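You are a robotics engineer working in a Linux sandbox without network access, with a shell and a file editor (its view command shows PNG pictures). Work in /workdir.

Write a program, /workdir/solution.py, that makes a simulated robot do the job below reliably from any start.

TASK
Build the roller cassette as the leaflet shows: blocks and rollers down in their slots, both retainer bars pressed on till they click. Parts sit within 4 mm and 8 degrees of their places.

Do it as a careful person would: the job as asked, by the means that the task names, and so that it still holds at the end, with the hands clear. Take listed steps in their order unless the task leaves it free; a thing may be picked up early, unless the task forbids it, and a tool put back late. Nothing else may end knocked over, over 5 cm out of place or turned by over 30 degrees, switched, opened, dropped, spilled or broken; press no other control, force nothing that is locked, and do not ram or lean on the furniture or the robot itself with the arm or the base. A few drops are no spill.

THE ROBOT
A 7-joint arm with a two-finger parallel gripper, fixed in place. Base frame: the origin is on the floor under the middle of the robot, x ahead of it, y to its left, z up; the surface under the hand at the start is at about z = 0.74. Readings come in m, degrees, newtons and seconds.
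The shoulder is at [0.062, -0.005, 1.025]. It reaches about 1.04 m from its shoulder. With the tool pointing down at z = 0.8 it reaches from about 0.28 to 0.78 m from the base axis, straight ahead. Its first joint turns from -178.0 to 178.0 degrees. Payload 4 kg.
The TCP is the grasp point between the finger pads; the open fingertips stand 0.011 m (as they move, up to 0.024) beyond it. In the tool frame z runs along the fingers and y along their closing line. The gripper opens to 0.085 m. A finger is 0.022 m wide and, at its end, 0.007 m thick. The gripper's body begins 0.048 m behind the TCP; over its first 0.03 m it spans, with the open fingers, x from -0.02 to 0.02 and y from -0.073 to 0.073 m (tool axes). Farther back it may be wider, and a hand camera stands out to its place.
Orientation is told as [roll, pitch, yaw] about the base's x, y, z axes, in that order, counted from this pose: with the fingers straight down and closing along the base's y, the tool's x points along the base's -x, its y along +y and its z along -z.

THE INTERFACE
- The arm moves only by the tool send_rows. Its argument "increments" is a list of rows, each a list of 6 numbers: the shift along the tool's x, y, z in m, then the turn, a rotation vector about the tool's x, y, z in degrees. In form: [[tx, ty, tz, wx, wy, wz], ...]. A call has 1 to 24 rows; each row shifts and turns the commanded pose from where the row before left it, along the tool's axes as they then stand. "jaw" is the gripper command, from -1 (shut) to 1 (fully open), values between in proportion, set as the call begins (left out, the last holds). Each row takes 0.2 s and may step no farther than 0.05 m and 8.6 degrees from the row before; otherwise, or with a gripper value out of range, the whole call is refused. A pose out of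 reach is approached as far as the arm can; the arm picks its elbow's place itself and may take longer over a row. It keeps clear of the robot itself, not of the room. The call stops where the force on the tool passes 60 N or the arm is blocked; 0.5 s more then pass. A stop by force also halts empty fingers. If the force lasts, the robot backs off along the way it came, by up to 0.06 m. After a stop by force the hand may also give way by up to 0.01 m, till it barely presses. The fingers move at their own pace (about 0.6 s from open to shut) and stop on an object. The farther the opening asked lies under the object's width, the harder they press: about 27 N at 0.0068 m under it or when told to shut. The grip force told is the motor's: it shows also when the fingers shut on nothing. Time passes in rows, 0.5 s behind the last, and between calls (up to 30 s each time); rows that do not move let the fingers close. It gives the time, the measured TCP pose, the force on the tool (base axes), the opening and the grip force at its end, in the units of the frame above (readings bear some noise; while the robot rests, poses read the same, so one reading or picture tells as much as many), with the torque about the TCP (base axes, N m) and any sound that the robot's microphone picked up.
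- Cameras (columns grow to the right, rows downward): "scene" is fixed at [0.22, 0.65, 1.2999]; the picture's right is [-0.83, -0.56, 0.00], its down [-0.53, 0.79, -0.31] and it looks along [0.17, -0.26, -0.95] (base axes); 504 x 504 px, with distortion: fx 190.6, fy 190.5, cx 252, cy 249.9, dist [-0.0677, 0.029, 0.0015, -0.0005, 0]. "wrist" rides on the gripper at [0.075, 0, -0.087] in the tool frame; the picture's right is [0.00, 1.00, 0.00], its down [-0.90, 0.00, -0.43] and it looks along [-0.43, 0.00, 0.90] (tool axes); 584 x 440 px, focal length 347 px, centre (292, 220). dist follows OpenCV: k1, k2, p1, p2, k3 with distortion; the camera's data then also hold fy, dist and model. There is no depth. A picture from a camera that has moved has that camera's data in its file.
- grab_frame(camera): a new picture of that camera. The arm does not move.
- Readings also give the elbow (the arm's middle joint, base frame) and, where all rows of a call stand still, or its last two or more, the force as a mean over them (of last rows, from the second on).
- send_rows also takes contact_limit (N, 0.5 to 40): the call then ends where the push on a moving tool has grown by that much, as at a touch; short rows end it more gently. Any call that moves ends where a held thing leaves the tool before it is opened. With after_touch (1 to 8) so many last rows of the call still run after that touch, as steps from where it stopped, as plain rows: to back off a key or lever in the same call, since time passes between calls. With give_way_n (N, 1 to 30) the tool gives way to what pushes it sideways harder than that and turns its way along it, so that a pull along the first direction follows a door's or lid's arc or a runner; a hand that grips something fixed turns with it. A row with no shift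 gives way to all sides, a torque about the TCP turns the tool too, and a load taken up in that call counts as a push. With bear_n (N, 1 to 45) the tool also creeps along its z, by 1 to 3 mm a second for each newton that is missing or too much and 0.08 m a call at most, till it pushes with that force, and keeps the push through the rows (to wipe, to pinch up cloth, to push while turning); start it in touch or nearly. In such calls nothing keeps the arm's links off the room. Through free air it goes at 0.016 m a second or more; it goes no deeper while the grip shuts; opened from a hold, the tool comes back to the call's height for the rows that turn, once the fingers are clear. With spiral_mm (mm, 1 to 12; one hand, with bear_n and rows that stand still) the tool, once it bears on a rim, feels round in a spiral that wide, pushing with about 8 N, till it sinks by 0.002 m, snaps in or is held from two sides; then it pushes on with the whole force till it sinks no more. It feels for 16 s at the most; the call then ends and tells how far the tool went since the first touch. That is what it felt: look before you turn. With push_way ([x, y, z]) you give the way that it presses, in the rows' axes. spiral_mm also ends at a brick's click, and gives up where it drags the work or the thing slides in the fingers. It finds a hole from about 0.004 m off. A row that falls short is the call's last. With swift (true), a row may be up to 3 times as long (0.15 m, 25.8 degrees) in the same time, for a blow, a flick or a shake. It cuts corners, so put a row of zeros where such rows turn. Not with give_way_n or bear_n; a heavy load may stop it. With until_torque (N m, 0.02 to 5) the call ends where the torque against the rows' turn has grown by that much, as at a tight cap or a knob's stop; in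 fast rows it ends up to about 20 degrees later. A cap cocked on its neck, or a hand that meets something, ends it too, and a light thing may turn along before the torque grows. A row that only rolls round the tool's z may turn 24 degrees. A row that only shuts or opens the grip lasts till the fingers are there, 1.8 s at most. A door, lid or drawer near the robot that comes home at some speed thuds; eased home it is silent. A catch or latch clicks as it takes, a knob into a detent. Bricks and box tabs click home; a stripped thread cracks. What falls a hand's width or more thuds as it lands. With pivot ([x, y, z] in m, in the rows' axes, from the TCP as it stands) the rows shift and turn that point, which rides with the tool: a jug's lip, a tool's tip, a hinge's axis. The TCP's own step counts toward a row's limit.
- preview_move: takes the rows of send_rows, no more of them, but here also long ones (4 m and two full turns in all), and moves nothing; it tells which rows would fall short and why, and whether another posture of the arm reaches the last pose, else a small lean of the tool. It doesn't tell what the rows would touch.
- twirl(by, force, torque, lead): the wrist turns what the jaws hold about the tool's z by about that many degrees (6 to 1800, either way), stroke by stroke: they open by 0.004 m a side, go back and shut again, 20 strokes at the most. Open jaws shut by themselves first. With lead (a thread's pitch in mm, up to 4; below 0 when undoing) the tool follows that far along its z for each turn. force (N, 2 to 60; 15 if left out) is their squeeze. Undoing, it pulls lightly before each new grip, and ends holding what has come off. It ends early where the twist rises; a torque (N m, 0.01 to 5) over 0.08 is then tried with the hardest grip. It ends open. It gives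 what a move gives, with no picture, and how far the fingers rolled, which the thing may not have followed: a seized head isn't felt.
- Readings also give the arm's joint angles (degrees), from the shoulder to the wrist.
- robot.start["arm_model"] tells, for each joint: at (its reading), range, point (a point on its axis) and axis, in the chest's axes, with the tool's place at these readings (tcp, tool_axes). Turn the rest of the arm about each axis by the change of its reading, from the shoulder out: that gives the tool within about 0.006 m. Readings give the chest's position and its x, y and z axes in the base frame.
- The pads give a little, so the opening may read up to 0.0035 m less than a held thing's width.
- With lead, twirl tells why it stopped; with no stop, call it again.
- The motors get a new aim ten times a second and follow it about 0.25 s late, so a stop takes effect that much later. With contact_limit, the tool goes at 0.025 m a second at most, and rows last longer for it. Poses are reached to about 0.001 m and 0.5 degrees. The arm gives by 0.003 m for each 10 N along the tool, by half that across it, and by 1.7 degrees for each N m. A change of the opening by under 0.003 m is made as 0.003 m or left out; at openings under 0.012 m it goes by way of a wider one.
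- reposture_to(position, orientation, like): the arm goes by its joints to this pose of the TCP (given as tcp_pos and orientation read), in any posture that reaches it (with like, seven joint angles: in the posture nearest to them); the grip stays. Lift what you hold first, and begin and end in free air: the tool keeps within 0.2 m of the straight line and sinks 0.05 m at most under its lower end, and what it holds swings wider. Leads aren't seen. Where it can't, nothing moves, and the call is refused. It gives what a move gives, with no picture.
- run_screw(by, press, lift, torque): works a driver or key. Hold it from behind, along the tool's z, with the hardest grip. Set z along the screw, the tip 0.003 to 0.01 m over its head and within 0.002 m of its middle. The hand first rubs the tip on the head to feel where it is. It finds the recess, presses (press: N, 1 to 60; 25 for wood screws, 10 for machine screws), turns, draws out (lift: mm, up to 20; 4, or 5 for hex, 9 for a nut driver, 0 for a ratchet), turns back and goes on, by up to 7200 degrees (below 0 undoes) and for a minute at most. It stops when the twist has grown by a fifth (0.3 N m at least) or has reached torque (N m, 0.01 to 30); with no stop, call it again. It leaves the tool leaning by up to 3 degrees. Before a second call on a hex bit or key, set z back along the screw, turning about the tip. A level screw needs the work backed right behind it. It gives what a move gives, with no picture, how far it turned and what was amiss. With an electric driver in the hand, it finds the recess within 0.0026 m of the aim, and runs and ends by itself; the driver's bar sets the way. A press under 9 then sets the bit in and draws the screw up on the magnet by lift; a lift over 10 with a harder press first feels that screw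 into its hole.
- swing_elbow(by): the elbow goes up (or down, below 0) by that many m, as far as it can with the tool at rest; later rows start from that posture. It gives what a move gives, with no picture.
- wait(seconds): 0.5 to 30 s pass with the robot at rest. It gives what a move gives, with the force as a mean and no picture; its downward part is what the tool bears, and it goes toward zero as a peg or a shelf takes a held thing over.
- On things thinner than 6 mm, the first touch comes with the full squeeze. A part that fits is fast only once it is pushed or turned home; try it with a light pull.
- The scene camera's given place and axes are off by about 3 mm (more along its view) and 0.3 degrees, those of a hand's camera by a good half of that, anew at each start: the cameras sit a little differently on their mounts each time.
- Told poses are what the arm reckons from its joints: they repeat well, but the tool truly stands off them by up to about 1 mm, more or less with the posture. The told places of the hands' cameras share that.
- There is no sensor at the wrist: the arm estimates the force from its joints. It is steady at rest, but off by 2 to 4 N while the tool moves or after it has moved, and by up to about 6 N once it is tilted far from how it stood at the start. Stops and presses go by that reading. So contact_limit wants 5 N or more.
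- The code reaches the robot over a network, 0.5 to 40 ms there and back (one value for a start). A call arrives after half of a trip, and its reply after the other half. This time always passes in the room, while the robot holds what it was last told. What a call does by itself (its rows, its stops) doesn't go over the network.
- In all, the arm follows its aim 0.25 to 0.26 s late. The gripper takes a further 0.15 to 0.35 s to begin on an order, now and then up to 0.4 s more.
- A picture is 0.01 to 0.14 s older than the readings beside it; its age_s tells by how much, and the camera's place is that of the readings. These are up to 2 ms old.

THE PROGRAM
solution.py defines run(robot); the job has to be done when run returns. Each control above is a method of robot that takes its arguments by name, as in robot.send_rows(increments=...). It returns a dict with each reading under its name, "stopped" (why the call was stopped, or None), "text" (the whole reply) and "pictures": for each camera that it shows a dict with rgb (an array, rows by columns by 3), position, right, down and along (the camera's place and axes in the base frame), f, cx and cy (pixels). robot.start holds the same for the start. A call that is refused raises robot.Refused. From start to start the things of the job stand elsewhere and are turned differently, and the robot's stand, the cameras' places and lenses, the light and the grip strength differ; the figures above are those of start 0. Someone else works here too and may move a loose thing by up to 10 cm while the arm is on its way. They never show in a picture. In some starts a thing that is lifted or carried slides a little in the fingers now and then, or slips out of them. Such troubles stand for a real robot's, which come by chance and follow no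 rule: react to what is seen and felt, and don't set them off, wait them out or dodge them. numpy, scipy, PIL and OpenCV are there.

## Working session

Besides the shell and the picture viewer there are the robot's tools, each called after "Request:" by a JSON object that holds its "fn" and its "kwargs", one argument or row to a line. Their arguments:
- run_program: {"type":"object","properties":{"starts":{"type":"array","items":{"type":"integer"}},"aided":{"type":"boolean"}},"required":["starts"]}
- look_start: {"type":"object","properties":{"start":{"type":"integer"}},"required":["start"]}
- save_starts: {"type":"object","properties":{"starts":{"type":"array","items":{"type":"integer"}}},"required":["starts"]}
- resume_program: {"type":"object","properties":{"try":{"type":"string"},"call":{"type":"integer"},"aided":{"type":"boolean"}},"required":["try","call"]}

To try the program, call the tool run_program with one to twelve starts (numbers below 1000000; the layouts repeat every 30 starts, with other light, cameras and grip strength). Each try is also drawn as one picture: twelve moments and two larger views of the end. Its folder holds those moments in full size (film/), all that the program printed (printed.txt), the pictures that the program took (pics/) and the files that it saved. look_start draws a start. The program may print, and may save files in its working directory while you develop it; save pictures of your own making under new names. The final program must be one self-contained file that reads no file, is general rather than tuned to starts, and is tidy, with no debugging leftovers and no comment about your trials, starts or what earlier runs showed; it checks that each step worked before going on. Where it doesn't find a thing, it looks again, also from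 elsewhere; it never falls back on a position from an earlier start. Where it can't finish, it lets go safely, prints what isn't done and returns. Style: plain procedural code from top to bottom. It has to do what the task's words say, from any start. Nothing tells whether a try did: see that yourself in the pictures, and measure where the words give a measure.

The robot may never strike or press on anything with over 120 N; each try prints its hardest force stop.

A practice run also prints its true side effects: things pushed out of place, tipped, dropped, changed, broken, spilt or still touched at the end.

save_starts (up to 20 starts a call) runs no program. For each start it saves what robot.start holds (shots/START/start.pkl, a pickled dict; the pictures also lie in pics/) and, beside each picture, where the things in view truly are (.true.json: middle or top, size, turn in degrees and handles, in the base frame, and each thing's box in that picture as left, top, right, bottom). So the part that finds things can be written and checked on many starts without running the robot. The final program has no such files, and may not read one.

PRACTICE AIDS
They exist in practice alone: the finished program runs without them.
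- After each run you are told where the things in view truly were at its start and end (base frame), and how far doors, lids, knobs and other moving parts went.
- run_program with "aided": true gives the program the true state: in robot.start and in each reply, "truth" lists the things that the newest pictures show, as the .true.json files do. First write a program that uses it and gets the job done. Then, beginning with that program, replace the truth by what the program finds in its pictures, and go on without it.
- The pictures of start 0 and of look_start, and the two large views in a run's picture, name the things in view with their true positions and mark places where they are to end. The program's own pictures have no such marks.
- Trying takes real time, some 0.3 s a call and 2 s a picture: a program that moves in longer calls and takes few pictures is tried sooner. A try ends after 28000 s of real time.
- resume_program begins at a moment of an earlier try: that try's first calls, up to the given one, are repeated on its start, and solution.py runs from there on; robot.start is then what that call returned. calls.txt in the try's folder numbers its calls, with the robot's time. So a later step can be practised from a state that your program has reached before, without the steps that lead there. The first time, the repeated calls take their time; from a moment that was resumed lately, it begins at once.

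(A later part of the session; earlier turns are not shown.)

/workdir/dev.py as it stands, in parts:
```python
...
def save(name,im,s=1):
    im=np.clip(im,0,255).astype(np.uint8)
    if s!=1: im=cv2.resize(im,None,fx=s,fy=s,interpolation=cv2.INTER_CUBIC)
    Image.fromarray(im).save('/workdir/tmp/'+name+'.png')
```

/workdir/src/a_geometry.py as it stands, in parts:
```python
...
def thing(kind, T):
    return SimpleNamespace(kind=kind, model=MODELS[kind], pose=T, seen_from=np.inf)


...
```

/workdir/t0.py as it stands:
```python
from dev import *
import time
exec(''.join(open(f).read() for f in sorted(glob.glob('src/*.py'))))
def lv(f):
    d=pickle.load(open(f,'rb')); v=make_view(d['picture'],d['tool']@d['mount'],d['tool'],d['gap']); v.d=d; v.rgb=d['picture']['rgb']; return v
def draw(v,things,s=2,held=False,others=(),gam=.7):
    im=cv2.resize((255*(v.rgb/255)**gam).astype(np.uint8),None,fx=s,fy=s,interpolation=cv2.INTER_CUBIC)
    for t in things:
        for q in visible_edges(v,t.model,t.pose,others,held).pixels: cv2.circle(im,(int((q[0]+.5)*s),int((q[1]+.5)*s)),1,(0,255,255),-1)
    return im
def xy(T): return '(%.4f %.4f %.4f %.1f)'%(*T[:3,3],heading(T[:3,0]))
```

Request:
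{"fn": "run_program", "kwargs": {
  "starts": [0,1,2,3,4,5,6,7]
}}

```text
start 0: the program ran to its end; ended at 739 s after 500 calls; force stops 0; side effects: none; picture: runs/010_start0/film.png
truly, at the start (base frame, m): cassette frame middle [0.376, 0.475, 0.787], turned -176.0 degrees; low bearing block middle [0.767, 0.356, 0.747], turned -160.0 degrees; low bearing block middle [0.751, 0.25, 0.747], turned -79.0 degrees; low bearing block middle [0.634, 0.378, 0.747], turned -48.0 degrees; low bearing block middle [0.508, 0.234, 0.747], turned 93.0 degrees; tall bearing block middle [0.508, 0.167, 0.753], turned 82.0 degrees; tall bearing block middle [0.373, 0.249, 0.753], turned 139.0 degrees; tall bearing block middle [0.672, 0.188, 0.753], turned -101.0 degrees; tall bearing block middle [0.542, 0.402, 0.753], turned 107.0 degrees; metal roller middle [0.091, 0.557, 0.77], turned -45.0 degrees; rubber roller middle [0.126, 0.593, 0.77], turned -45.0 degrees; metal roller middle [0.161, 0.629, 0.77], turned -45.0 degrees; rubber roller middle [0.196, 0.664, 0.77], turned -45.0 degrees; adhesive roll middle [0.239, 0.707, 0.77], turned -45.0 degrees; retainer bar middle [0.645, 0.452, 0.749], turned 23.0 degrees; retainer bar middle [0.419, 0.168, 0.749], turned 40.0 degrees
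truly, at the end (base frame, m): cassette frame middle [0.376, 0.475, 0.787], turned -176.0 degrees; low bearing block middle [0.46, 0.503, 0.761], turned -176.0 degrees; tall bearing block middle [0.463, 0.46, 0.782], turned -176.0 degrees; tall bearing block middle [0.29, 0.49, 0.782], turned -176.0 degrees; tall bearing block middle [0.46, 0.503, 0.782], turned 4.0 degrees; tall bearing block middle [0.293, 0.447, 0.782], turned -176.0 degrees; metal roller middle [0.374, 0.496, 0.764], turned -175.0 degrees; rubber roller middle [0.373, 0.497, 0.789], turned -176.0 degrees; metal roller middle [0.378, 0.454, 0.764], turned -175.0 degrees; rubber roller middle [0.377, 0.453, 0.789], turned -176.0 degrees; adhesive roll middle [0.375, 0.475, 0.815], turned -176.0 degrees; retainer bar middle [0.461, 0.482, 0.835], turned 4.0 degrees; retainer bar middle [0.291, 0.469, 0.835], turned -175.0 degrees; roller cradle middle [0.168, 0.635, 0.756], turned -45.0 degrees; leaflet middle [0.557, 0.76, 0.873], turned -46.0 degrees
The cassette is built.

start 1: the program ran to its end; ended at 591 s after 405 calls; force stops 0; side effects: cassette tacky is still touched; picture: runs/010_start1/film.png
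truly, at the start (base frame, m): cassette frame middle [0.559, 0.057, 0.787], turned -168.0 degrees; low bearing block middle [0.396, 0.098, 0.747], turned -36.0 degrees; low bearing block middle [0.435, -0.263, 0.747], turned 156.0 degrees; low bearing block middle [0.619, -0.138, 0.747], turned 115.0 degrees; low bearing block middle [0.719, -0.241, 0.747], turned -113.0 degrees; tall bearing block middle [0.74, -0.192, 0.753], turned 135.0 degrees; tall bearing block middle [0.532, -0.353, 0.753], turned 80.0 degrees; tall bearing block middle [0.549, -0.057, 0.753], turned 2.0 degrees; tall bearing block middle [0.624, -0.231, 0.753], turned 121.0 degrees; metal roller middle [0.463, 0.337, 0.77], turned -75.0 degrees; rubber roller middle [0.511, 0.35, 0.77], turned -75.0 degrees; metal roller middle [0.559, 0.364, 0.77], turned -75.0 degrees; rubber roller middle [0.607, 0.377, 0.77], turned -75.0 degrees; adhesive roll middle [0.665, 0.393, 0.77], turned -75.0 degrees; retainer bar middle [0.514, -0.266, 0.749], turned 112.0 degrees; retainer bar middle [0.58, -0.37, 0.749], turned -1.0 degrees
truly, at the end (base frame, m): cassette frame middle [0.559, 0.057, 0.787], turned -168.0 degrees; low bearing block middle [0.639, 0.095, 0.761], turned -168.0 degrees; low bearing block middle [0.647, 0.054, 0.761], turned -168.0 degrees; tall bearing block middle [0.647, 0.053, 0.782], turned -168.0 degrees; tall bearing block middle [0.639, 0.095, 0.782], turned -168.0 degrees; tall bearing block middle [0.48, 0.019, 0.782], turned 12.0 degrees; tall bearing block middle [0.472, 0.06, 0.782], turned -168.0 degrees; metal roller middle [0.563, 0.037, 0.764], turned -168.0 degrees; rubber roller middle [0.564, 0.036, 0.789], turned -168.0 degrees; metal roller middle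 [0.555, 0.078, 0.764], turned -168.0 degrees; rubber roller middle [0.554, 0.078, 0.789], turned -168.0 degrees; adhesive roll middle [0.552, 0.055, 0.843], turned -168.0 degrees; retainer bar middle [0.514, -0.266, 0.749], turned 112.0 degrees; roller cradle middle [0.568, 0.366, 0.756], turned -75.0 degrees; leaflet middle [0.866, 0.188, 0.873], turned -96.0 degrees
Not finished: a part does not go into its place.

start 2: the program ran to its end; ended at 231 s after 150 calls; force stops 0; side effects: cassette low is still touched; picture: runs/010_start2/film.png
truly, at the start (base frame, m): cassette frame middle [0.333, 0.388, 0.787], turned 44.0 degrees; low bearing block middle [0.74, 0.125, 0.747], turned 49.0 degrees; low bearing block middle [0.429, 0.156, 0.747], turned 135.0 degrees; low bearing block middle [0.551, 0.396, 0.747], turned -152.0 degrees; low bearing block middle [0.402, 0.106, 0.747], turned 72.0 degrees; tall bearing block middle [0.33, 0.539, 0.753], turned -62.0 degrees; tall bearing block middle [0.33, 0.135, 0.753], turned 144.0 degrees; tall bearing block middle [0.562, 0.178, 0.753], turned -56.0 degrees; tall bearing block middle [0.654, 0.127, 0.753], turned 107.0 degrees; metal roller middle [0.076, 0.52, 0.77], turned -51.0 degrees; rubber roller middle [0.115, 0.551, 0.77], turned -51.0 degrees; metal roller middle [0.154, 0.582, 0.77], turned -51.0 degrees; rubber roller middle [0.193, 0.613, 0.77], turned -51.0 degrees; adhesive roll middle [0.24, 0.651, 0.77], turned -51.0 degrees; retainer bar middle [0.527, 0.263, 0.749], turned -74.0 degrees; retainer bar middle [0.479, 0.019, 0.749], turned 160.0 degrees
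truly, at the end (base frame, m): cassette frame middle [0.333, 0.388, 0.787], turned 44.0 degrees; low bearing block middle [0.38, 0.461, 0.836], turned 45.0 degrees; low bearing block middle [0.258, 0.344, 0.761], turned -136.0 degrees; low bearing block middle [0.409, 0.432, 0.761], turned 43.0 degrees; tall bearing block middle [0.33, 0.539, 0.753], turned -62.0 degrees; tall bearing block middle [0.33, 0.135, 0.753], turned 144.0 degrees; tall bearing block middle [0.562, 0.178, 0.753], turned -56.0 degrees; tall bearing block middle [0.654, 0.127, 0.753], turned 107.0 degrees; metal roller middle [0.076, 0.52, 0.77], turned -51.0 degrees; rubber roller middle [0.115, 0.551, 0.77], turned -51.0 degrees; metal roller middle [0.154, 0.582, 0.77], turned -51.0 degrees; rubber roller middle [0.193, 0.613, 0.77], turned -51.0 degrees; adhesive roll middle [0.24, 0.651, 0.77], turned -51.0 degrees; retainer bar middle [0.527, 0.263, 0.749], turned -74.0 degrees; retainer bar middle [0.479, 0.019, 0.749], turned 160.0 degrees; leaflet middle [0.48, 0.671, 0.873], turned -49.0 degrees
Not finished: a part does not go into its place.

start 3: the program ran to its end; ended at 418 s after 279 calls; force stops 0; side effects: cassette tall is still touched; picture: runs/010_start3/film.png
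truly, at the start (base frame, m): cassette frame middle [0.456, 0.406, 0.787], turned -86.0 degrees; low bearing block middle [0.541, 0.226, 0.747], turned 133.0 degrees; low bearing block middle [0.596, 0.103, 0.747], turned 123.0 degrees; low bearing block middle [0.472, 0.106, 0.747], turned -118.0 degrees; low bearing block middle [0.495, 0.148, 0.747], turned 143.0 degrees; tall bearing block middle [0.322, 0.514, 0.753], turned 64.0 degrees; tall bearing block middle [0.398, 0.141, 0.753], turned -95.0 degrees; tall bearing block middle [0.305, 0.322, 0.753], turned 52.0 degrees; tall bearing block middle [0.493, 0.23, 0.753], turned -56.0 degrees; metal roller middle [0.034, 0.523, 0.77], turned -49.0 degrees; rubber roller middle [0.072, 0.555, 0.77], turned -49.0 degrees; metal roller middle [0.11, 0.588, 0.77], turned -49.0 degrees; rubber roller middle [0.148, 0.62, 0.77], turned -49.0 degrees; adhesive roll middle [0.194, 0.659, 0.77], turned -49.0 degrees; retainer bar middle [0.7, 0.346, 0.749], turned 148.0 degrees; retainer bar middle [0.341, 0.228, 0.749], turned 38.0 degrees
truly, at the end (base frame, m): cassette frame middle [0.456, 0.406, 0.787], turned -86.0 degrees; low bearing block middle [0.484, 0.324, 0.761], turned 94.0 degrees; low bearing block middle [0.429, 0.49, 0.761], turned 95.0 degrees; low bearing block middle [0.471, 0.493, 0.761], turned -86.0 degrees; low bearing block middle [0.442, 0.32, 0.761], turned 95.0 degrees; tall bearing block middle [0.484, 0.324, 0.782], turned 94.0 degrees; tall bearing block middle [0.442, 0.32, 0.782], turned 95.0 degrees; tall bearing block middle [0.469, 0.493, 0.838], turned -86.0 degrees; metal roller middle [0.435, 0.404, 0.764], turned -85.0 degrees; rubber roller middle [0.073, 0.555,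 0.77], turned -49.0 degrees; metal roller middle [0.477, 0.407, 0.764], turned -86.0 degrees; rubber roller middle [0.148, 0.62, 0.77], turned -49.0 degrees; adhesive roll middle [0.194, 0.659, 0.77], turned -49.0 degrees; retainer bar middle [0.7, 0.346, 0.749], turned 148.0 degrees; retainer bar middle [0.341, 0.228, 0.749], turned 38.0 degrees; leaflet middle [0.568, 0.69, 0.873], turned -42.0 degrees
Not finished: a part does not go into its place.

start 4: the program ran to its end; ended at 324 s after 171 calls; force stops 0; side effects: none; picture: runs/010_start4/film.png
truly, at the start (base frame, m): cassette frame middle [0.335, 0.455, 0.787], turned 101.0 degrees; low bearing block middle [0.532, 0.381, 0.747], turned 79.0 degrees; low bearing block middle [0.575, 0.188, 0.747], turned -77.0 degrees; low bearing block middle [0.478, 0.189, 0.747], turned -95.0 degrees; low bearing block middle [0.458, 0.132, 0.747], turned 126.0 degrees; tall bearing block middle [0.169, 0.402, 0.753], turned 77.0 degrees; tall bearing block middle [0.673, 0.431, 0.753], turned 85.0 degrees; tall bearing block middle [0.418, 0.583, 0.753], turned 167.0 degrees; tall bearing block middle [0.625, 0.374, 0.753], turned -120.0 degrees; metal roller middle [0.08, 0.601, 0.77], turned -38.0 degrees; rubber roller middle [0.111, 0.641, 0.77], turned -38.0 degrees; metal roller middle [0.142, 0.68, 0.77], turned -38.0 degrees; rubber roller middle [0.173, 0.719, 0.77], turned -38.0 degrees; adhesive roll middle [0.21, 0.766, 0.77], turned -38.0 degrees; retainer bar middle [0.6, 0.093, 0.749], turned 143.0 degrees; retainer bar middle [0.557, 0.272, 0.749], turned -74.0 degrees
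truly, at the end (base frame, m): cassette frame middle [0.335, 0.455, 0.787], turned 101.0 degrees; low bearing block middle [0.298, 0.534, 0.761], turned 101.0 degrees; low bearing block middle [0.339, 0.543, 0.761], turned -78.0 degrees; low bearing block middle [0.373, 0.376, 0.761], turned -78.0 degrees; low bearing block middle [0.332, 0.368, 0.761], turned 101.0 degrees; tall bearing block middle [0.169, 0.402, 0.753], turned 77.0 degrees; tall bearing block middle [0.673, 0.431, 0.753], turned 85.0 degrees; tall bearing block middle [0.418, 0.583, 0.753], turned 167.0 degrees; tall bearing block middle [0.625, 0.374, 0.753], turned -120.0 degrees; metal roller middle [0.357, 0.459, 0.764], turned -78.0 degrees; rubber roller middle [0.111, 0.641, 0.77], turned -38.0 degrees; metal roller middle [0.142, 0.68, 0.77], turned -38.0 degrees; rubber roller middle [0.173, 0.719, 0.77], turned -38.0 degrees; adhesive roll middle [0.21, 0.766, 0.77], turned -38.0 degrees; retainer bar middle [0.6, 0.093, 0.749], turned 143.0 degrees; retainer bar middle [0.557, 0.272, 0.749], turned -74.0 degrees
Not finished: no metal roller was found.

start 5: the program ran to its end; ended at 637 s after 416 calls; force stops 0; side effects: cassette tacky is still touched; picture: runs/010_start5/film.png
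truly, at the start (base frame, m): cassette frame middle [0.376, 0.543, 0.787], turned 44.0 degrees; low bearing block middle [0.619, 0.322, 0.747], turned 146.0 degrees; low bearing block middle [0.528, 0.621, 0.747], turned -136.0 degrees; low bearing block middle [0.688, 0.209, 0.747], turned 52.0 degrees; low bearing block middle [0.385, 0.37, 0.747], turned -39.0 degrees; tall bearing block middle [0.421, 0.447, 0.753], turned -174.0 degrees; tall bearing block middle [0.26, 0.445, 0.753], turned -78.0 degrees; tall bearing block middle [0.538, 0.392, 0.753], turned -55.0 degrees; tall bearing block middle [0.484, 0.343, 0.753], turned 100.0 degrees; metal roller middle [0.066, 0.682, 0.77], turned -66.0 degrees; rubber roller middle [0.112, 0.702, 0.77], turned -66.0 degrees; metal roller middle [0.157, 0.723, 0.77], turned -66.0 degrees; rubber roller middle [0.203, 0.743, 0.77], turned -66.0 degrees; adhesive roll middle [0.258, 0.767, 0.77], turned -66.0 degrees; retainer bar middle [0.678, 0.369, 0.749], turned -146.0 degrees; retainer bar middle [0.561, 0.25, 0.749], turned 22.0 degrees
truly, at the end (base frame, m): cassette frame middle [0.376, 0.543, 0.787], turned 44.0 degrees; tall bearing block middle [0.453, 0.587, 0.782], turned 44.0 degrees; tall bearing block middle [0.423, 0.617, 0.782], turned -136.0 degrees; metal roller middle [0.362, 0.559, 0.764], turned -136.0 degrees; rubber roller middle [0.361, 0.558, 0.789], turned -136.0 degrees; metal roller middle [0.391, 0.528, 0.764], turned -136.0 degrees; rubber roller middle [0.391, 0.527, 0.789], turned -136.0 degrees; adhesive roll middle [0.379, 0.546, 0.843], turned -136.0 degrees; retainer bar middle [0.678, 0.369, 0.749], turned -146.0 degrees; retainer bar middle [0.561, 0.25, 0.749],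 turned 22.0 degrees; roller cradle middle [0.166, 0.726, 0.756], turned -66.0 degrees; leaflet middle [0.581, 0.788, 0.873], turned -49.0 degrees
Not finished: a part does not go into its place.

start 6: the program ran to its end; ended at 605 s after 419 calls; force stops 0; side effects: cassette tacky is still touched; picture: runs/010_start6/film.png
truly, at the start (base frame, m): cassette frame middle [0.357, 0.561, 0.787], turned -134.0 degrees; low bearing block middle [0.18, 0.463, 0.747], turned -59.0 degrees; low bearing block middle [0.25, 0.408, 0.747], turned -142.0 degrees; low bearing block middle [0.466, 0.129, 0.747], turned -92.0 degrees; low bearing block middle [0.491, 0.22, 0.747], turned -110.0 degrees; tall bearing block middle [0.398, 0.277, 0.753], turned -124.0 degrees; tall bearing block middle [0.35, 0.304, 0.753], turned 35.0 degrees; tall bearing block middle [0.535, 0.195, 0.753], turned 72.0 degrees; tall bearing block middle [0.527, 0.317, 0.753], turned 153.0 degrees; metal roller middle [0.042, 0.689, 0.77], turned -76.0 degrees; rubber roller middle [0.091, 0.702, 0.77], turned -76.0 degrees; metal roller middle [0.139, 0.714, 0.77], turned -76.0 degrees; rubber roller middle [0.188, 0.727, 0.77], turned -76.0 degrees; adhesive roll middle [0.246, 0.742, 0.77], turned -76.0 degrees; retainer bar middle [0.439, 0.399, 0.749], turned 10.0 degrees; retainer bar middle [0.618, 0.346, 0.749], turned -50.0 degrees
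truly, at the end (base frame, m): cassette frame middle [0.357, 0.561, 0.787], turned -134.0 degrees; tall bearing block middle [0.282, 0.514, 0.782], turned -134.0 degrees; tall bearing block middle [0.313, 0.485, 0.782], turned 46.0 degrees; tall bearing block middle [0.401, 0.637, 0.782], turned -134.0 degrees; tall bearing block middle [0.432, 0.607, 0.782], turned -134.0 degrees; metal roller middle [0.342, 0.575, 0.764], turned -134.0 degrees; rubber roller middle [0.34, 0.575, 0.789], turned -134.0 degrees; metal roller middle [0.372, 0.546, 0.764], turned -134.0 degrees; rubber roller middle [0.372, 0.545, 0.789], turned -134.0 degrees; adhesive roll middle [0.36, 0.565, 0.843], turned -134.0 degrees; retainer bar middle [0.439, 0.399, 0.749], turned 10.0 degrees; retainer bar middle [0.618, 0.346, 0.749], turned -50.0 degrees; leaflet middle [0.595, 0.723, 0.873], turned -52.0 degrees; roller cradle middle [0.148, 0.717, 0.756], turned -76.0 degrees
Not finished: a part does not go into its place.

start 7: the program ran to its end; ended at 683 s after 499 calls; force stops 0; side effects: cassette tacky is still touched; picture: runs/010_start7/film.png
truly, at the start (base frame, m): cassette frame middle [0.383, 0.399, 0.787], turned 148.0 degrees; low bearing block middle [0.616, 0.322, 0.747], turned -76.0 degrees; low bearing block middle [0.683, 0.396, 0.747], turned -97.0 degrees; low bearing block middle [0.651, -0.022, 0.747], turned -33.0 degrees; low bearing block middle [0.74, 0.221, 0.747], turned 40.0 degrees; tall bearing block middle [0.371, 0.603, 0.753], turned 149.0 degrees; tall bearing block middle [0.26, 0.305, 0.753], turned -145.0 degrees; tall bearing block middle [0.554, 0.132, 0.753], turned -20.0 degrees; tall bearing block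 middle [0.563, 0.341, 0.753], turned -83.0 degrees; metal roller middle [0.091, 0.531, 0.77], turned -34.0 degrees; rubber roller middle [0.119, 0.572, 0.77], turned -34.0 degrees; metal roller middle [0.147, 0.613, 0.77], turned -34.0 degrees; rubber roller middle [0.176, 0.654, 0.77], turned -34.0 degrees; adhesive roll middle [0.209, 0.704, 0.77], turned -34.0 degrees; retainer bar middle [0.495, 0.471, 0.749], turned -120.0 degrees; retainer bar middle [0.638, 0.191, 0.749], turned -38.0 degrees
truly, at the end (base frame, m): cassette frame middle [0.383, 0.399, 0.787], turned 148.0 degrees; low bearing block middle [0.3, 0.426, 0.761], turned -32.0 degrees; low bearing block middle [0.323, 0.462, 0.761], turned 148.0 degrees; tall bearing block middle [0.323, 0.462, 0.782], turned 148.0 degrees; tall bearing block middle [0.467, 0.371, 0.782], turned 148.0 degrees; tall bearing block middle [0.3, 0.426, 0.782], turned -32.0 degrees; tall bearing block middle [0.444, 0.335, 0.782], turned -32.0 degrees; metal roller middle [0.374, 0.381, 0.764], turned -32.0 degrees; rubber roller middle [0.396, 0.417, 0.789], turned -32.0 degrees; metal roller middle [0.396, 0.416, 0.764], turned -32.0 degrees; rubber roller middle [0.373, 0.38, 0.789], turned -32.0 degrees; adhesive roll middle [0.386, 0.397, 0.843], turned -32.0 degrees; retainer bar middle [0.495, 0.471, 0.749], turned -120.0 degrees; retainer bar middle [0.638, 0.191, 0.749], turned -38.0 degrees; leaflet middle [0.56, 0.668, 0.873], turned -40.0 degrees; roller cradle middle [0.153, 0.621, 0.756], turned -34.0 degrees
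Not finished: a part does not go into its place.
```

```bash
cd /workdir; for s in 1 2 3 4; do echo "== $s"; tail -32 runs/010_start$s/log.txt | cut -c1-120 | grep -v "look v" | tail -22; done
```

```text
== 1
    lower ok=0 t=548.9 miss[1.4 0.0 -8.2 0.0 0.1 0.0] F[-1.2 0.3 -0.6] gap43.5 stopped in row 2: touch 
    lower ok=0 t=550.3 miss[1.1 0.0 -8.2 -0.0 -0.0 0.0] F[-1.2 0.2 -0.6] gap43.5 stopped in row 2: touch 
    lower ok=1 t=551.8 miss[-1.0 -0.6 -0.3 0.2 0.3 0.1] F[-0.7 -0.2 -4.1] gap43.5  
    hold q0.48 d[1.7 -0.0 0.4] rot[0.0 -6.1 -0.1]
    frame ok=1 q0.56 d[-0.0 0.2 -0.0 0.0 0.0 0.0]
    hold q0.46 d[0.4 0.0 -0.3] rot[0.0 -0.5 -0.0]
    frame ok=1 q0.60 d[0.0 -0.3 0.1 0.0 0.0 -0.0]
    lower ok=1 t=563.2 miss[0.1 0.5 0.3 0.3 -0.0 0.0] F[-0.7 0.5 -2.0] gap43.5  
    lower ok=0 t=566.7 miss[2.1 -0.1 -8.2 0.0 -0.1 -0.1] F[-2.0 0.0 1.6] gap43.5 stopped in row 5: touch 
    lower ok=0 t=567.9 miss[1.8 -0.0 -8.2 -0.0 0.2 0.0] F[-2.2 0.2 -0.8] gap43.5 stopped in row 2: touch 
    lower ok=0 t=569.2 miss[1.9 0.0 -8.1 -0.0 0.1 0.0] F[-1.6 0.2 -1.0] gap43.5 stopped in row 2: touch 
    lower ok=1 t=570.7 miss[-0.2 0.5 -0.5 -0.0 -0.0 0.1] F[-1.6 -0.3 -3.7] gap43.5  
    hold q0.42 d[0.8 -0.0 0.3] rot[-0.0 -6.2 0.0]
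    frame ok=1 q0.57 d[0.3 0.0 -0.2 0.0 0.0 -0.0]
    hold q0.44 d[0.3 0.0 -0.3] rot[-0.0 -0.4 0.0]
    frame ok=1 q0.59 d[-0.2 -0.1 0.2 0.0 0.0 -0.0]
    lower ok=1 t=581.1 miss[0.8 -0.3 -0.3 -0.0 -0.0 -0.2] F[-1.2 1.7 -2.2] gap43.5  
    lower ok=0 t=586.4 miss[2.8 0.1 -7.9 -0.0 0.1 -0.0] F[-1.7 -0.4 -1.1] gap43.5 stopped in row 5: touch 
    lower ok=0 t=587.6 miss[3.6 -0.1 -7.2 -0.0 0.2 0.0] F[-1.6 0.0 -1.0] gap43.5 stopped in row 2: touch 
    lower ok=0 t=589.0 miss[2.4 0.0 -7.6 -0.1 0.2 0.0] F[-1.5 -0.1 -0.6] gap43.5 stopped in row 2: touch 
    lower ok=1 t=590.5 miss[-0.3 -0.2 -0.5 0.2 -0.4 0.0] F[-1.0 0.0 -5.0] gap43.5  
Not finished: a part does not go into its place.
== 2
    frame ok=1 q0.67 d[0.1 -0.7 1.2 0.0 0.0 -0.0]
    lower ok=0 t=196.5 miss[-10.4 0.0 -65.3 0.0 0.1 0.1] F[0.3 1.5 0.3] gap18.9 stopped in row 6: touch 
    lower ok=0 t=197.8 miss[-9.3 -0.1 -65.1 0.2 -0.3 0.2] F[-0.6 1.6 0.7] gap18.9 stopped in row 4: touch 
    lower ok=0 t=199.1 miss[-9.6 -0.1 -63.9 -0.2 0.5 0.2] F[-0.9 1.4 0.3] gap18.9 stopped in row 4: touch 
    lower ok=1 t=200.4 miss[1.2 0.2 -0.4 -0.2 -0.5 -0.5] F[-1.1 -0.1 -0.7] gap18.9  
    hold q0.46 d[0.3 0.0 -0.4] rot[0.1 0.1 0.0]
    frame ok=1 q0.70 d[0.3 -0.3 0.2 0.0 0.0 -0.2]
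    hold q0.48 d[-0.1 -0.0 0.1] rot[0.0 0.2 0.1]
    frame ok=1 q0.68 d[-0.3 0.2 -0.2 0.0 0.0 -0.0]
    lower ok=0 t=212.1 miss[-10.4 0.1 -65.4 0.1 0.2 0.2] F[0.7 1.5 -0.5] gap18.9 stopped in row 6: touch 
    lower ok=0 t=213.3 miss[-10.0 0.7 -65.2 0.1 -0.0 0.0] F[0.1 0.6 0.5] gap18.9 stopped in row 3: touch 
    lower ok=0 t=214.5 miss[-9.8 0.8 -64.4 -0.1 0.1 0.0] F[0.0 0.4 0.1] gap18.9 stopped in row 4: touch 
    lower ok=1 t=215.8 miss[0.0 0.4 -0.4 0.1 -0.3 -0.1] F[-0.7 -0.3 -0.6] gap18.9  
    hold q0.47 d[0.3 0.0 -0.4] rot[0.1 -0.0 -0.1]
    frame ok=1 q0.71 d[0.2 -0.1 0.2 0.0 0.0 0.1]
    hold q0.44 d[-0.1 -0.0 0.1] rot[0.0 0.1 0.1]
    frame ok=1 q0.67 d[-0.1 -0.3 -0.3 0.0 0.0 0.0]
    lower ok=0 t=227.7 miss[-10.5 0.9 -66.4 -0.1 0.2 0.1] F[-0.1 0.2 -0.5] gap18.9 stopped in row 5: touch 
    lower ok=0 t=228.9 miss[-10.0 0.8 -65.8 -0.0 -0.0 0.0] F[0.0 -0.2 -0.7] gap18.9 stopped in row 3: touch 
    lower ok=0 t=230.1 miss[-9.9 0.7 -65.3 -0.0 0.1 0.0] F[-0.2 -0.3 -0.7] gap18.9 stopped in row 4: touch 
    lower ok=1 t=231.2 miss[0.6 0.1 -0.1 0.1 -0.8 -0.1] F[-0.2 -0.6 -1.1] gap18.9  
Not finished: a part does not go into its place.
== 3
    frame ok=1 q0.66 d[0.1 0.3 -0.7 0.0 0.0 -0.1]
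    lower ok=0 t=374.6 miss[0.7 0.1 -8.6 -0.0 -0.2 0.1] F[-0.3 -0.5 2.1] gap18.9 stopped in row 14: touch 
    lower ok=1 t=375.5 miss[0.1 0.0 -8.5 0.2 0.1 0.0] F[-1.3 -2.7 13.3] gap18.9  
    lower ok=1 t=376.2 miss[0.1 0.0 -8.5 -0.0 0.1 0.0] F[-1.3 -2.7 13.4] gap18.9  
    lower ok=1 t=379.6 miss[-0.9 -0.4 0.8 -0.3 0.4 0.0] F[-0.1 -0.4 -2.7] gap18.9  
    hold q0.47 d[-0.1 0.0 0.1] rot[-0.1 -0.2 0.0]
    frame ok=1 q0.64 d[-0.2 -0.0 -0.4 0.0 0.0 0.2]
    hold q0.53 d[-0.1 -0.0 0.1] rot[0.0 -0.3 -0.0]
    frame ok=1 q0.68 d[0.1 -0.1 0.3 0.0 0.0 -0.1]
    lower ok=0 t=393.3 miss[1.3 0.1 -8.3 0.0 0.2 -0.0] F[2.5 -0.4 2.1] gap18.9 stopped in row 14: touch 
    lower ok=1 t=394.2 miss[0.2 -0.1 -8.2 0.1 -0.0 -0.0] F[-0.3 -4.0 13.0] gap18.9  
    lower ok=1 t=394.9 miss[0.2 -0.0 -8.2 -0.1 0.0 0.0] F[-0.3 -3.9 13.0] gap18.9  
    lower ok=1 t=398.4 miss[-1.9 0.3 1.0 0.1 -0.1 0.0] F[-1.4 -0.9 -1.4] gap18.9  
    hold q0.50 d[0.2 0.0 -0.1] rot[-0.2 0.6 0.1]
    frame ok=1 q0.63 d[-0.3 0.2 -0.3 0.0 0.0 0.1]
    hold q0.53 d[-0.2 -0.1 0.0] rot[0.1 -0.4 0.0]
    frame ok=1 q0.66 d[0.2 0.2 0.0 0.0 0.0 -0.1]
    lower ok=0 t=412.2 miss[2.1 0.6 -8.7 -0.1 -0.0 0.0] F[1.3 -0.4 2.6] gap18.9 stopped in row 14: touch 
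    lower ok=0 t=413.6 miss[0.2 -0.0 -8.7 0.0 -0.0 0.0] F[2.0 -0.1 3.1] gap18.9 stopped in row 2: touch 
    lower ok=1 t=414.5 miss[0.2 -0.1 -8.5 0.1 0.1 -0.0] F[0.1 -3.9 15.1] gap18.9  
    lower ok=1 t=417.8 miss[-2.1 0.4 1.7 -0.1 -0.1 0.0] F[0.8 0.4 -0.6] gap18.9  
Not finished: a part does not go into its place.
== 4
    lower ok=1 t=221.0 miss[-0.2 -0.3 -0.3 0.0 0.1 -0.4] F[0.3 -0.2 0.1] gap35.9  
    set_jaw ok=1 t=222.1 miss[-0.1 0.1 0.1 0.0 0.1 -0.1] F[0.5 0.0 -0.1] gap24.2  
 insert metal roller (0.0000 -0.0210 0.0220 y180.0) r0.548
    hold q0.62 d[-0.2 -0.0 -0.9] rot[0.0 -0.4 -0.1]
    frame ok=1 q0.63 d[-0.0 -0.2 0.8 0.0 0.0 -0.0]
    hold q0.58 d[0.1 -0.0 -0.3] rot[-0.0 0.3 0.0]
    frame ok=1 q0.57 d[-0.1 -0.1 0.2 0.0 0.0 -0.1]
    lower ok=1 t=235.4 miss[0.0 -0.3 0.2 -0.1 0.2 -0.1] F[-1.0 0.9 -2.8] gap24.2  
    lower ok=1 t=240.4 miss[0.4 0.7 -2.8 -0.0 -0.1 0.0] F[0.6 -1.7 2.8] gap23.8  
    release at [-0.1 -22.0 21.8 -0.5 0.1 -179.9]
    set_jaw ok=1 t=243.1 miss[-0.2 -0.1 -0.3 0.0 -0.0 0.0] F[1.3 -0.8 0.0] gap30.0  
 -> inserted
    frame ok=1 q0.61 d[0.4 0.1 -0.4 0.0 0.0 0.0]
    sits=1 metal roller q0.55 d[-0.4 -0.6 0.5 0.0 -0.1 0.1]
    NEW low block (-0.0261 0.2899 0.7494 y-56.0) up-0.0 q0.45
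    GONE low block (-0.0261 0.2899 0.7494 y-56.0)
Not finished: no metal roller was found.
```

```bash
cd /workdir && echo == 1; grep -A16 "take adhesive" runs/010_start1/log.txt | cut -c1-120; echo == 2; grep -n -A22 "take low" runs/010_start2/log.txt | cut -c1-120 | sed -n '58,90p'; echo == 3;  grep -n "take\|GONE\|NEW\|hold" runs/010_start3/log.txt | tail -14| cut -c1-100; echo == 4; grep -n "GONE\|NEW\|^   metal" runs/010_start4/log.txt; echo == all;  grep -n "GONE\|FAILED\|heard" runs/010_start*/log.txt | cut -c9-140
```

```text
== 1
 take adhesive roll (0.6628 0.3972 0.7691 y-74.6) up1.0 r0.722 ax1 p0 r0 tw72
  look v053 take t=502
    lower ok=1 t=508.2 miss[-0.7 0.0 -0.5 -0.0 0.3 0.1] F[-1.7 0.5 0.2] gap56.0  
    set_jaw ok=1 t=509.8 miss[-0.0 0.0 0.0 -0.0 0.2 0.0] F[-1.8 0.6 0.2] gap44.0  
 insert adhesive roll (0.0000 0.0000 0.0727 y180.0) r0.502
  look v054 sight t=518
    hold q0.42 d[1.1 -0.0 -0.4] rot[-0.0 -0.1 0.2]
    frame ok=1 q0.56 d[0.0 0.0 -0.3 0.0 0.0 -0.0]
  look v055 sight t=522
    hold q0.47 d[0.1 0.0 -0.1] rot[0.0 -0.0 -0.0]
    frame ok=1 q0.61 d[0.0 -0.0 0.0 0.0 0.0 0.0]
    lower ok=1 t=524.6 miss[-0.1 -0.0 0.3 0.2 0.1 -0.0] F[-0.6 0.4 -2.3] gap44.0  
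    lower ok=0 t=527.1 miss[0.3 -0.1 -9.0 -0.0 -0.4 0.1] F[-0.6 1.3 -1.9] gap43.5 stopped in row 5: touch 
    lower ok=0 t=528.2 miss[0.0 0.1 -8.6 0.2 0.4 0.1] F[-1.9 1.1 -0.3] gap43.5 stopped in row 2: touch 
    lower ok=0 t=529.5 miss[0.2 -0.0 -8.6 -0.0 0.0 -0.0] F[-1.4 1.1 -0.2] gap43.5 stopped in row 2: touch 
    lower ok=1 t=531.0 miss[-0.3 0.0 0.9 0.0 0.1 -0.1] F[-1.0 0.4 -4.0] gap43.5  
  look v056 sight t=533
== 2
90-    lower ok=1 t=167.6 miss[0.2 0.7 -0.3 0.1 0.2 -0.3] F[-0.1 1.3 -0.4] gap30.7  
91-    set_jaw ok=1 t=168.7 miss[0.1 0.1 -0.1 0.1 0.1 -0.2] F[0.0 1.2 -0.4] gap18.9  
92- insert low block (0.0850 0.0210 0.0120 y0.0) r0.562
93-  look v018 sight t=177
94-    hold q0.39 d[0.2 -0.1 0.4] rot[-0.0 6.7 0.3]
95-    frame ok=1 q0.67 d[0.1 -0.1 -0.6 0.0 0.0 0.1]
96-  look v019 sight t=180
97-    hold q0.43 d[0.3 -0.0 -0.2] rot[0.1 1.6 0.1]
98-    frame ok=1 q0.67 d[-0.1 0.5 -0.3 0.0 0.0 -0.1]
99-    lower ok=0 t=183.8 miss[-9.3 -0.3 -65.6 0.3 0.2 0.2] F[1.1 1.4 -1.3] gap18.9 stopped in row 6: touch 
100-    lower ok=0 t=185.1 miss[-8.8 -0.3 -65.2 0.2 -0.3 0.2] F[0.3 1.4 -0.4] gap18.9 stopped in row 4: touch 
101-    lower ok=0 t=186.3 miss[-9.2 -0.8 -64.5 -0.6 -0.0 -0.2] F[-0.3 0.9 0.0] gap18.9 stopped in row 4: touch 
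102-    lower ok=1 t=187.6 miss[0.6 0.5 -0.3 -0.0 -0.3 -0.2] F[-0.1 0.1 -0.1] gap18.9  
103-  look v020 sight t=189
104-    hold q0.47 d[0.4 0.0 -0.5] rot[0.2 0.2 -0.0]
105-    frame ok=1 q0.71 d[-0.0 0.1 0.0 0.0 0.0 0.0]
106-  look v021 sight t=194
107-    hold q0.47 d[0.0 -0.0 -0.0] rot[0.1 0.2 0.1]
108-    frame ok=1 q0.67 d[0.1 -0.7 1.2 0.0 0.0 -0.0]
109-    lower ok=0 t=196.5 miss[-10.4 0.0 -65.3 0.0 0.1 0.1] F[0.3 1.5 0.3] gap18.9 stopped in row 6: touch 
110-    lower ok=0 t=197.8 miss[-9.3 -0.1 -65.1 0.2 -0.3 0.2] F[-0.6 1.6 0.7] gap18.9 stopped in row 4: touch 
== 3
161: take tall block (0.3050 0.3229 0.7400 y52.2) up1.0 r0.405 ax0 p0 r0 tw-91
162:  look v033 take t=301
167:    hold q0.72 d[-0.8 -0.0 1.3] rot[0.0 0.2 0.2]
170:    hold q0.72 d[-0.4 -0.0 0.5] rot[0.1 -0.0 0.2]
179: take tall block (0.4931 0.2294 0.7396 y124.1) up1.0 r0.490 ax0 p0 r0 tw6
180:  look v037 take t=333
185:    hold q0.50 d[0.3 -0.0 -0.4] rot[0.0 0.7 0.1]
188:    hold q0.53 d[-0.3 0.1 0.1] rot[0.0 -0.8 -0.2]
195:    hold q0.51 d[0.4 0.0 -0.3] rot[-0.2 0.6 0.0]
198:    hold q0.52 d[-0.6 -0.0 0.4] rot[0.0 -1.1 -0.2]
205:    hold q0.47 d[-0.1 0.0 0.1] rot[-0.1 -0.2 0.0]
208:    hold q0.53 d[-0.1 -0.0 0.1] rot[0.0 -0.3 -0.0]
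215:    hold q0.50 d[0.2 0.0 -0.1] rot[-0.2 0.6 0.1]
218:    hold q0.53 d[-0.2 -0.1 0.0] rot[0.1 -0.4 0.0]
== 4
5:    NEW tall block (0.1668 0.4027 0.7400 y74.5) up1.0 q0.45
6:    NEW tall block (0.4160 0.5845 0.7400 y167.4) up1.0 q0.58
7:    NEW low block (0.5727 0.1923 0.7400 y102.2) up1.0 q0.50
8:    NEW low block (0.4765 0.1928 0.7400 y84.6) up1.0 q0.57
9:    NEW low block (0.5313 0.3829 0.7400 y79.0) up1.0 q0.58
10:    NEW tall block (0.6722 0.4336 0.7400 y83.8) up1.0 q0.55
11:    NEW tall block (0.6238 0.3767 0.7400 y60.4) up1.0 q0.57
12:    NEW retainer bar (0.5551 0.2754 0.7399 y106.0) up1.0 q0.67
13:    NEW low block (0.4591 0.1345 0.7400 y125.8) up1.0 q0.58
14:    NEW retainer bar (0.6000 0.0969 0.7400 y144.5) up1.0 q0.70
20:   metal roller (0.0768 0.6018 0.7707 y-38.8) 0.44
21:   metal roller (0.1381 0.6777 0.7707 y-36.8) 0.40
94:    NEW low block (0.4640 0.4326 0.7400 y71.4) up1.0 q0.59
115:    GONE metal roller (0.1381 0.6777 0.7707 y-36.8)
141:    NEW low block (-0.0261 0.2899 0.7494 y-56.0) up-0.0 q0.45
148:    GONE low block (-0.0261 0.2899 0.7494 y-56.0)
== all
_start0/log.txt:313:    move ok=1 t=656.1 miss[0.2 0.1 -6.6 -0.3 -0.2 0.0] F[-4.4 -2.7 14.6] gap0.0  {'heard': 'snap'}
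_start0/log.txt:347:    move ok=1 t=734.0 miss[0.3 0.4 -10.6 -0.1 -0.3 -0.1] F[-4.4 -5.9 19.2] gap0.0  {'heard': 'snap'}
_start4/log.txt:38: TAKE FAILED
_start4/log.txt:115:    GONE metal roller (0.1381 0.6777 0.7707 y-36.8)
_start4/log.txt:116: TAKE FAILED
_start4/log.txt:148:    GONE low block (-0.0261 0.2899 0.7494 y-56.0)
```

```bash
cd /workdir && cat > m3.py <<'EOF'
from t0 import *
import sys
# args: run/N[r][z]  (r = raw, z = zoom on fingers)
ims=[]
for a in sys.argv[1:]:
    d,n=a.split('/'); raw='r' in n; z='z' in n; k=int(n.strip('rz'))
    v=lv(f'runs/{d}/v{k:03d}.pkl'); th=[thing(k,T) for k,T in v.d['things']]
    h=v.d['held']
    if z:
        im=draw(v,[] if raw or not h else [thing(h['kind'],v.tool@h['offset'])],s=3,held=True)[3*205:3*205+440,3*292-292:3*292+292].copy()
    else: im=draw(v,[] if raw else th+([thing(h['kind'],v.tool@h['offset'])] if h else []),s=1)
    cv2.putText(im,a+' '+v.d['tag'],(5,20),0,.6,(255,255,255),2); ims.append(im)
if len(ims)==1: save('m',ims[0],2)
else:
    while len(ims)%2: ims.append(ims[0]*0)
    save('m',np.vstack([np.hstack(ims[i:i+2]) for i in range(0,len(ims),2)]))
EOF
sed -n '34,40p;110,117p' runs/010_start4/log.txt | cut -c1-120; sed -n '84,90p' runs/010_start2/log.txt | cut -c1-120; python m3.py 010_start2/18rz 010_start2/15rz 010_start3/39rz 010_start3/35rz 010_start1/55 010_start4/23
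```

```text
  look v005 take t=46
    lower ok=1 t=53.2 miss[0.4 0.3 -0.1 -0.0 -0.0 -0.1] F[-0.4 0.0 1.1] gap30.4  
    set_jaw ok=1 t=54.3 miss[0.0 0.0 0.0 -0.0 -0.0 -0.1] F[-0.3 0.0 1.2] gap0.0  
    set_jaw ok=1 t=55.6 miss[-0.0 -0.1 0.0 -0.0 -0.0 -0.0] F[-0.4 0.0 1.1] gap30.8  
 TAKE FAILED
 take low block (0.4780 0.1909 0.7400 y84.7) up1.0 r0.460 ax0 p0 r0 tw-30
  look v006 take t=61
  look v022 sits t=201
    frame ok=1 q0.68 d[0.1 -0.3 0.2 0.0 0.0 0.0]
    sits=1 low block q0.44 d[0.3 -0.3 0.7 0.0 0.0 -0.1]
 take metal roller (0.1381 0.6777 0.7707 y-36.8) up1.0 r0.682 ax1 p0 r-4 tw60
  look v023 take t=210
    GONE metal roller (0.1381 0.6777 0.7707 y-36.8)
 TAKE FAILED
 take metal roller (0.0790 0.6029 0.7704 y-36.3) up1.0 r0.603 ax1 p0 r0 tw56
 -> inserted
  look v016 sits t=155
    frame ok=1 q0.67 d[-0.0 -0.0 -0.2 0.0 0.0 0.0]
    sits=1 low block q0.52 d[0.4 -0.1 0.1 0.0 0.0 -0.1]
 take low block (0.7384 0.1254 0.7400 y49.4) up1.0 r0.690 ax0 p0 r0 tw-51
  look v017 take t=161
    lower ok=1 t=167.6 miss[0.2 0.7 -0.3 0.1 0.2 -0.3] F[-0.1 1.3 -0.4] gap30.7  
```

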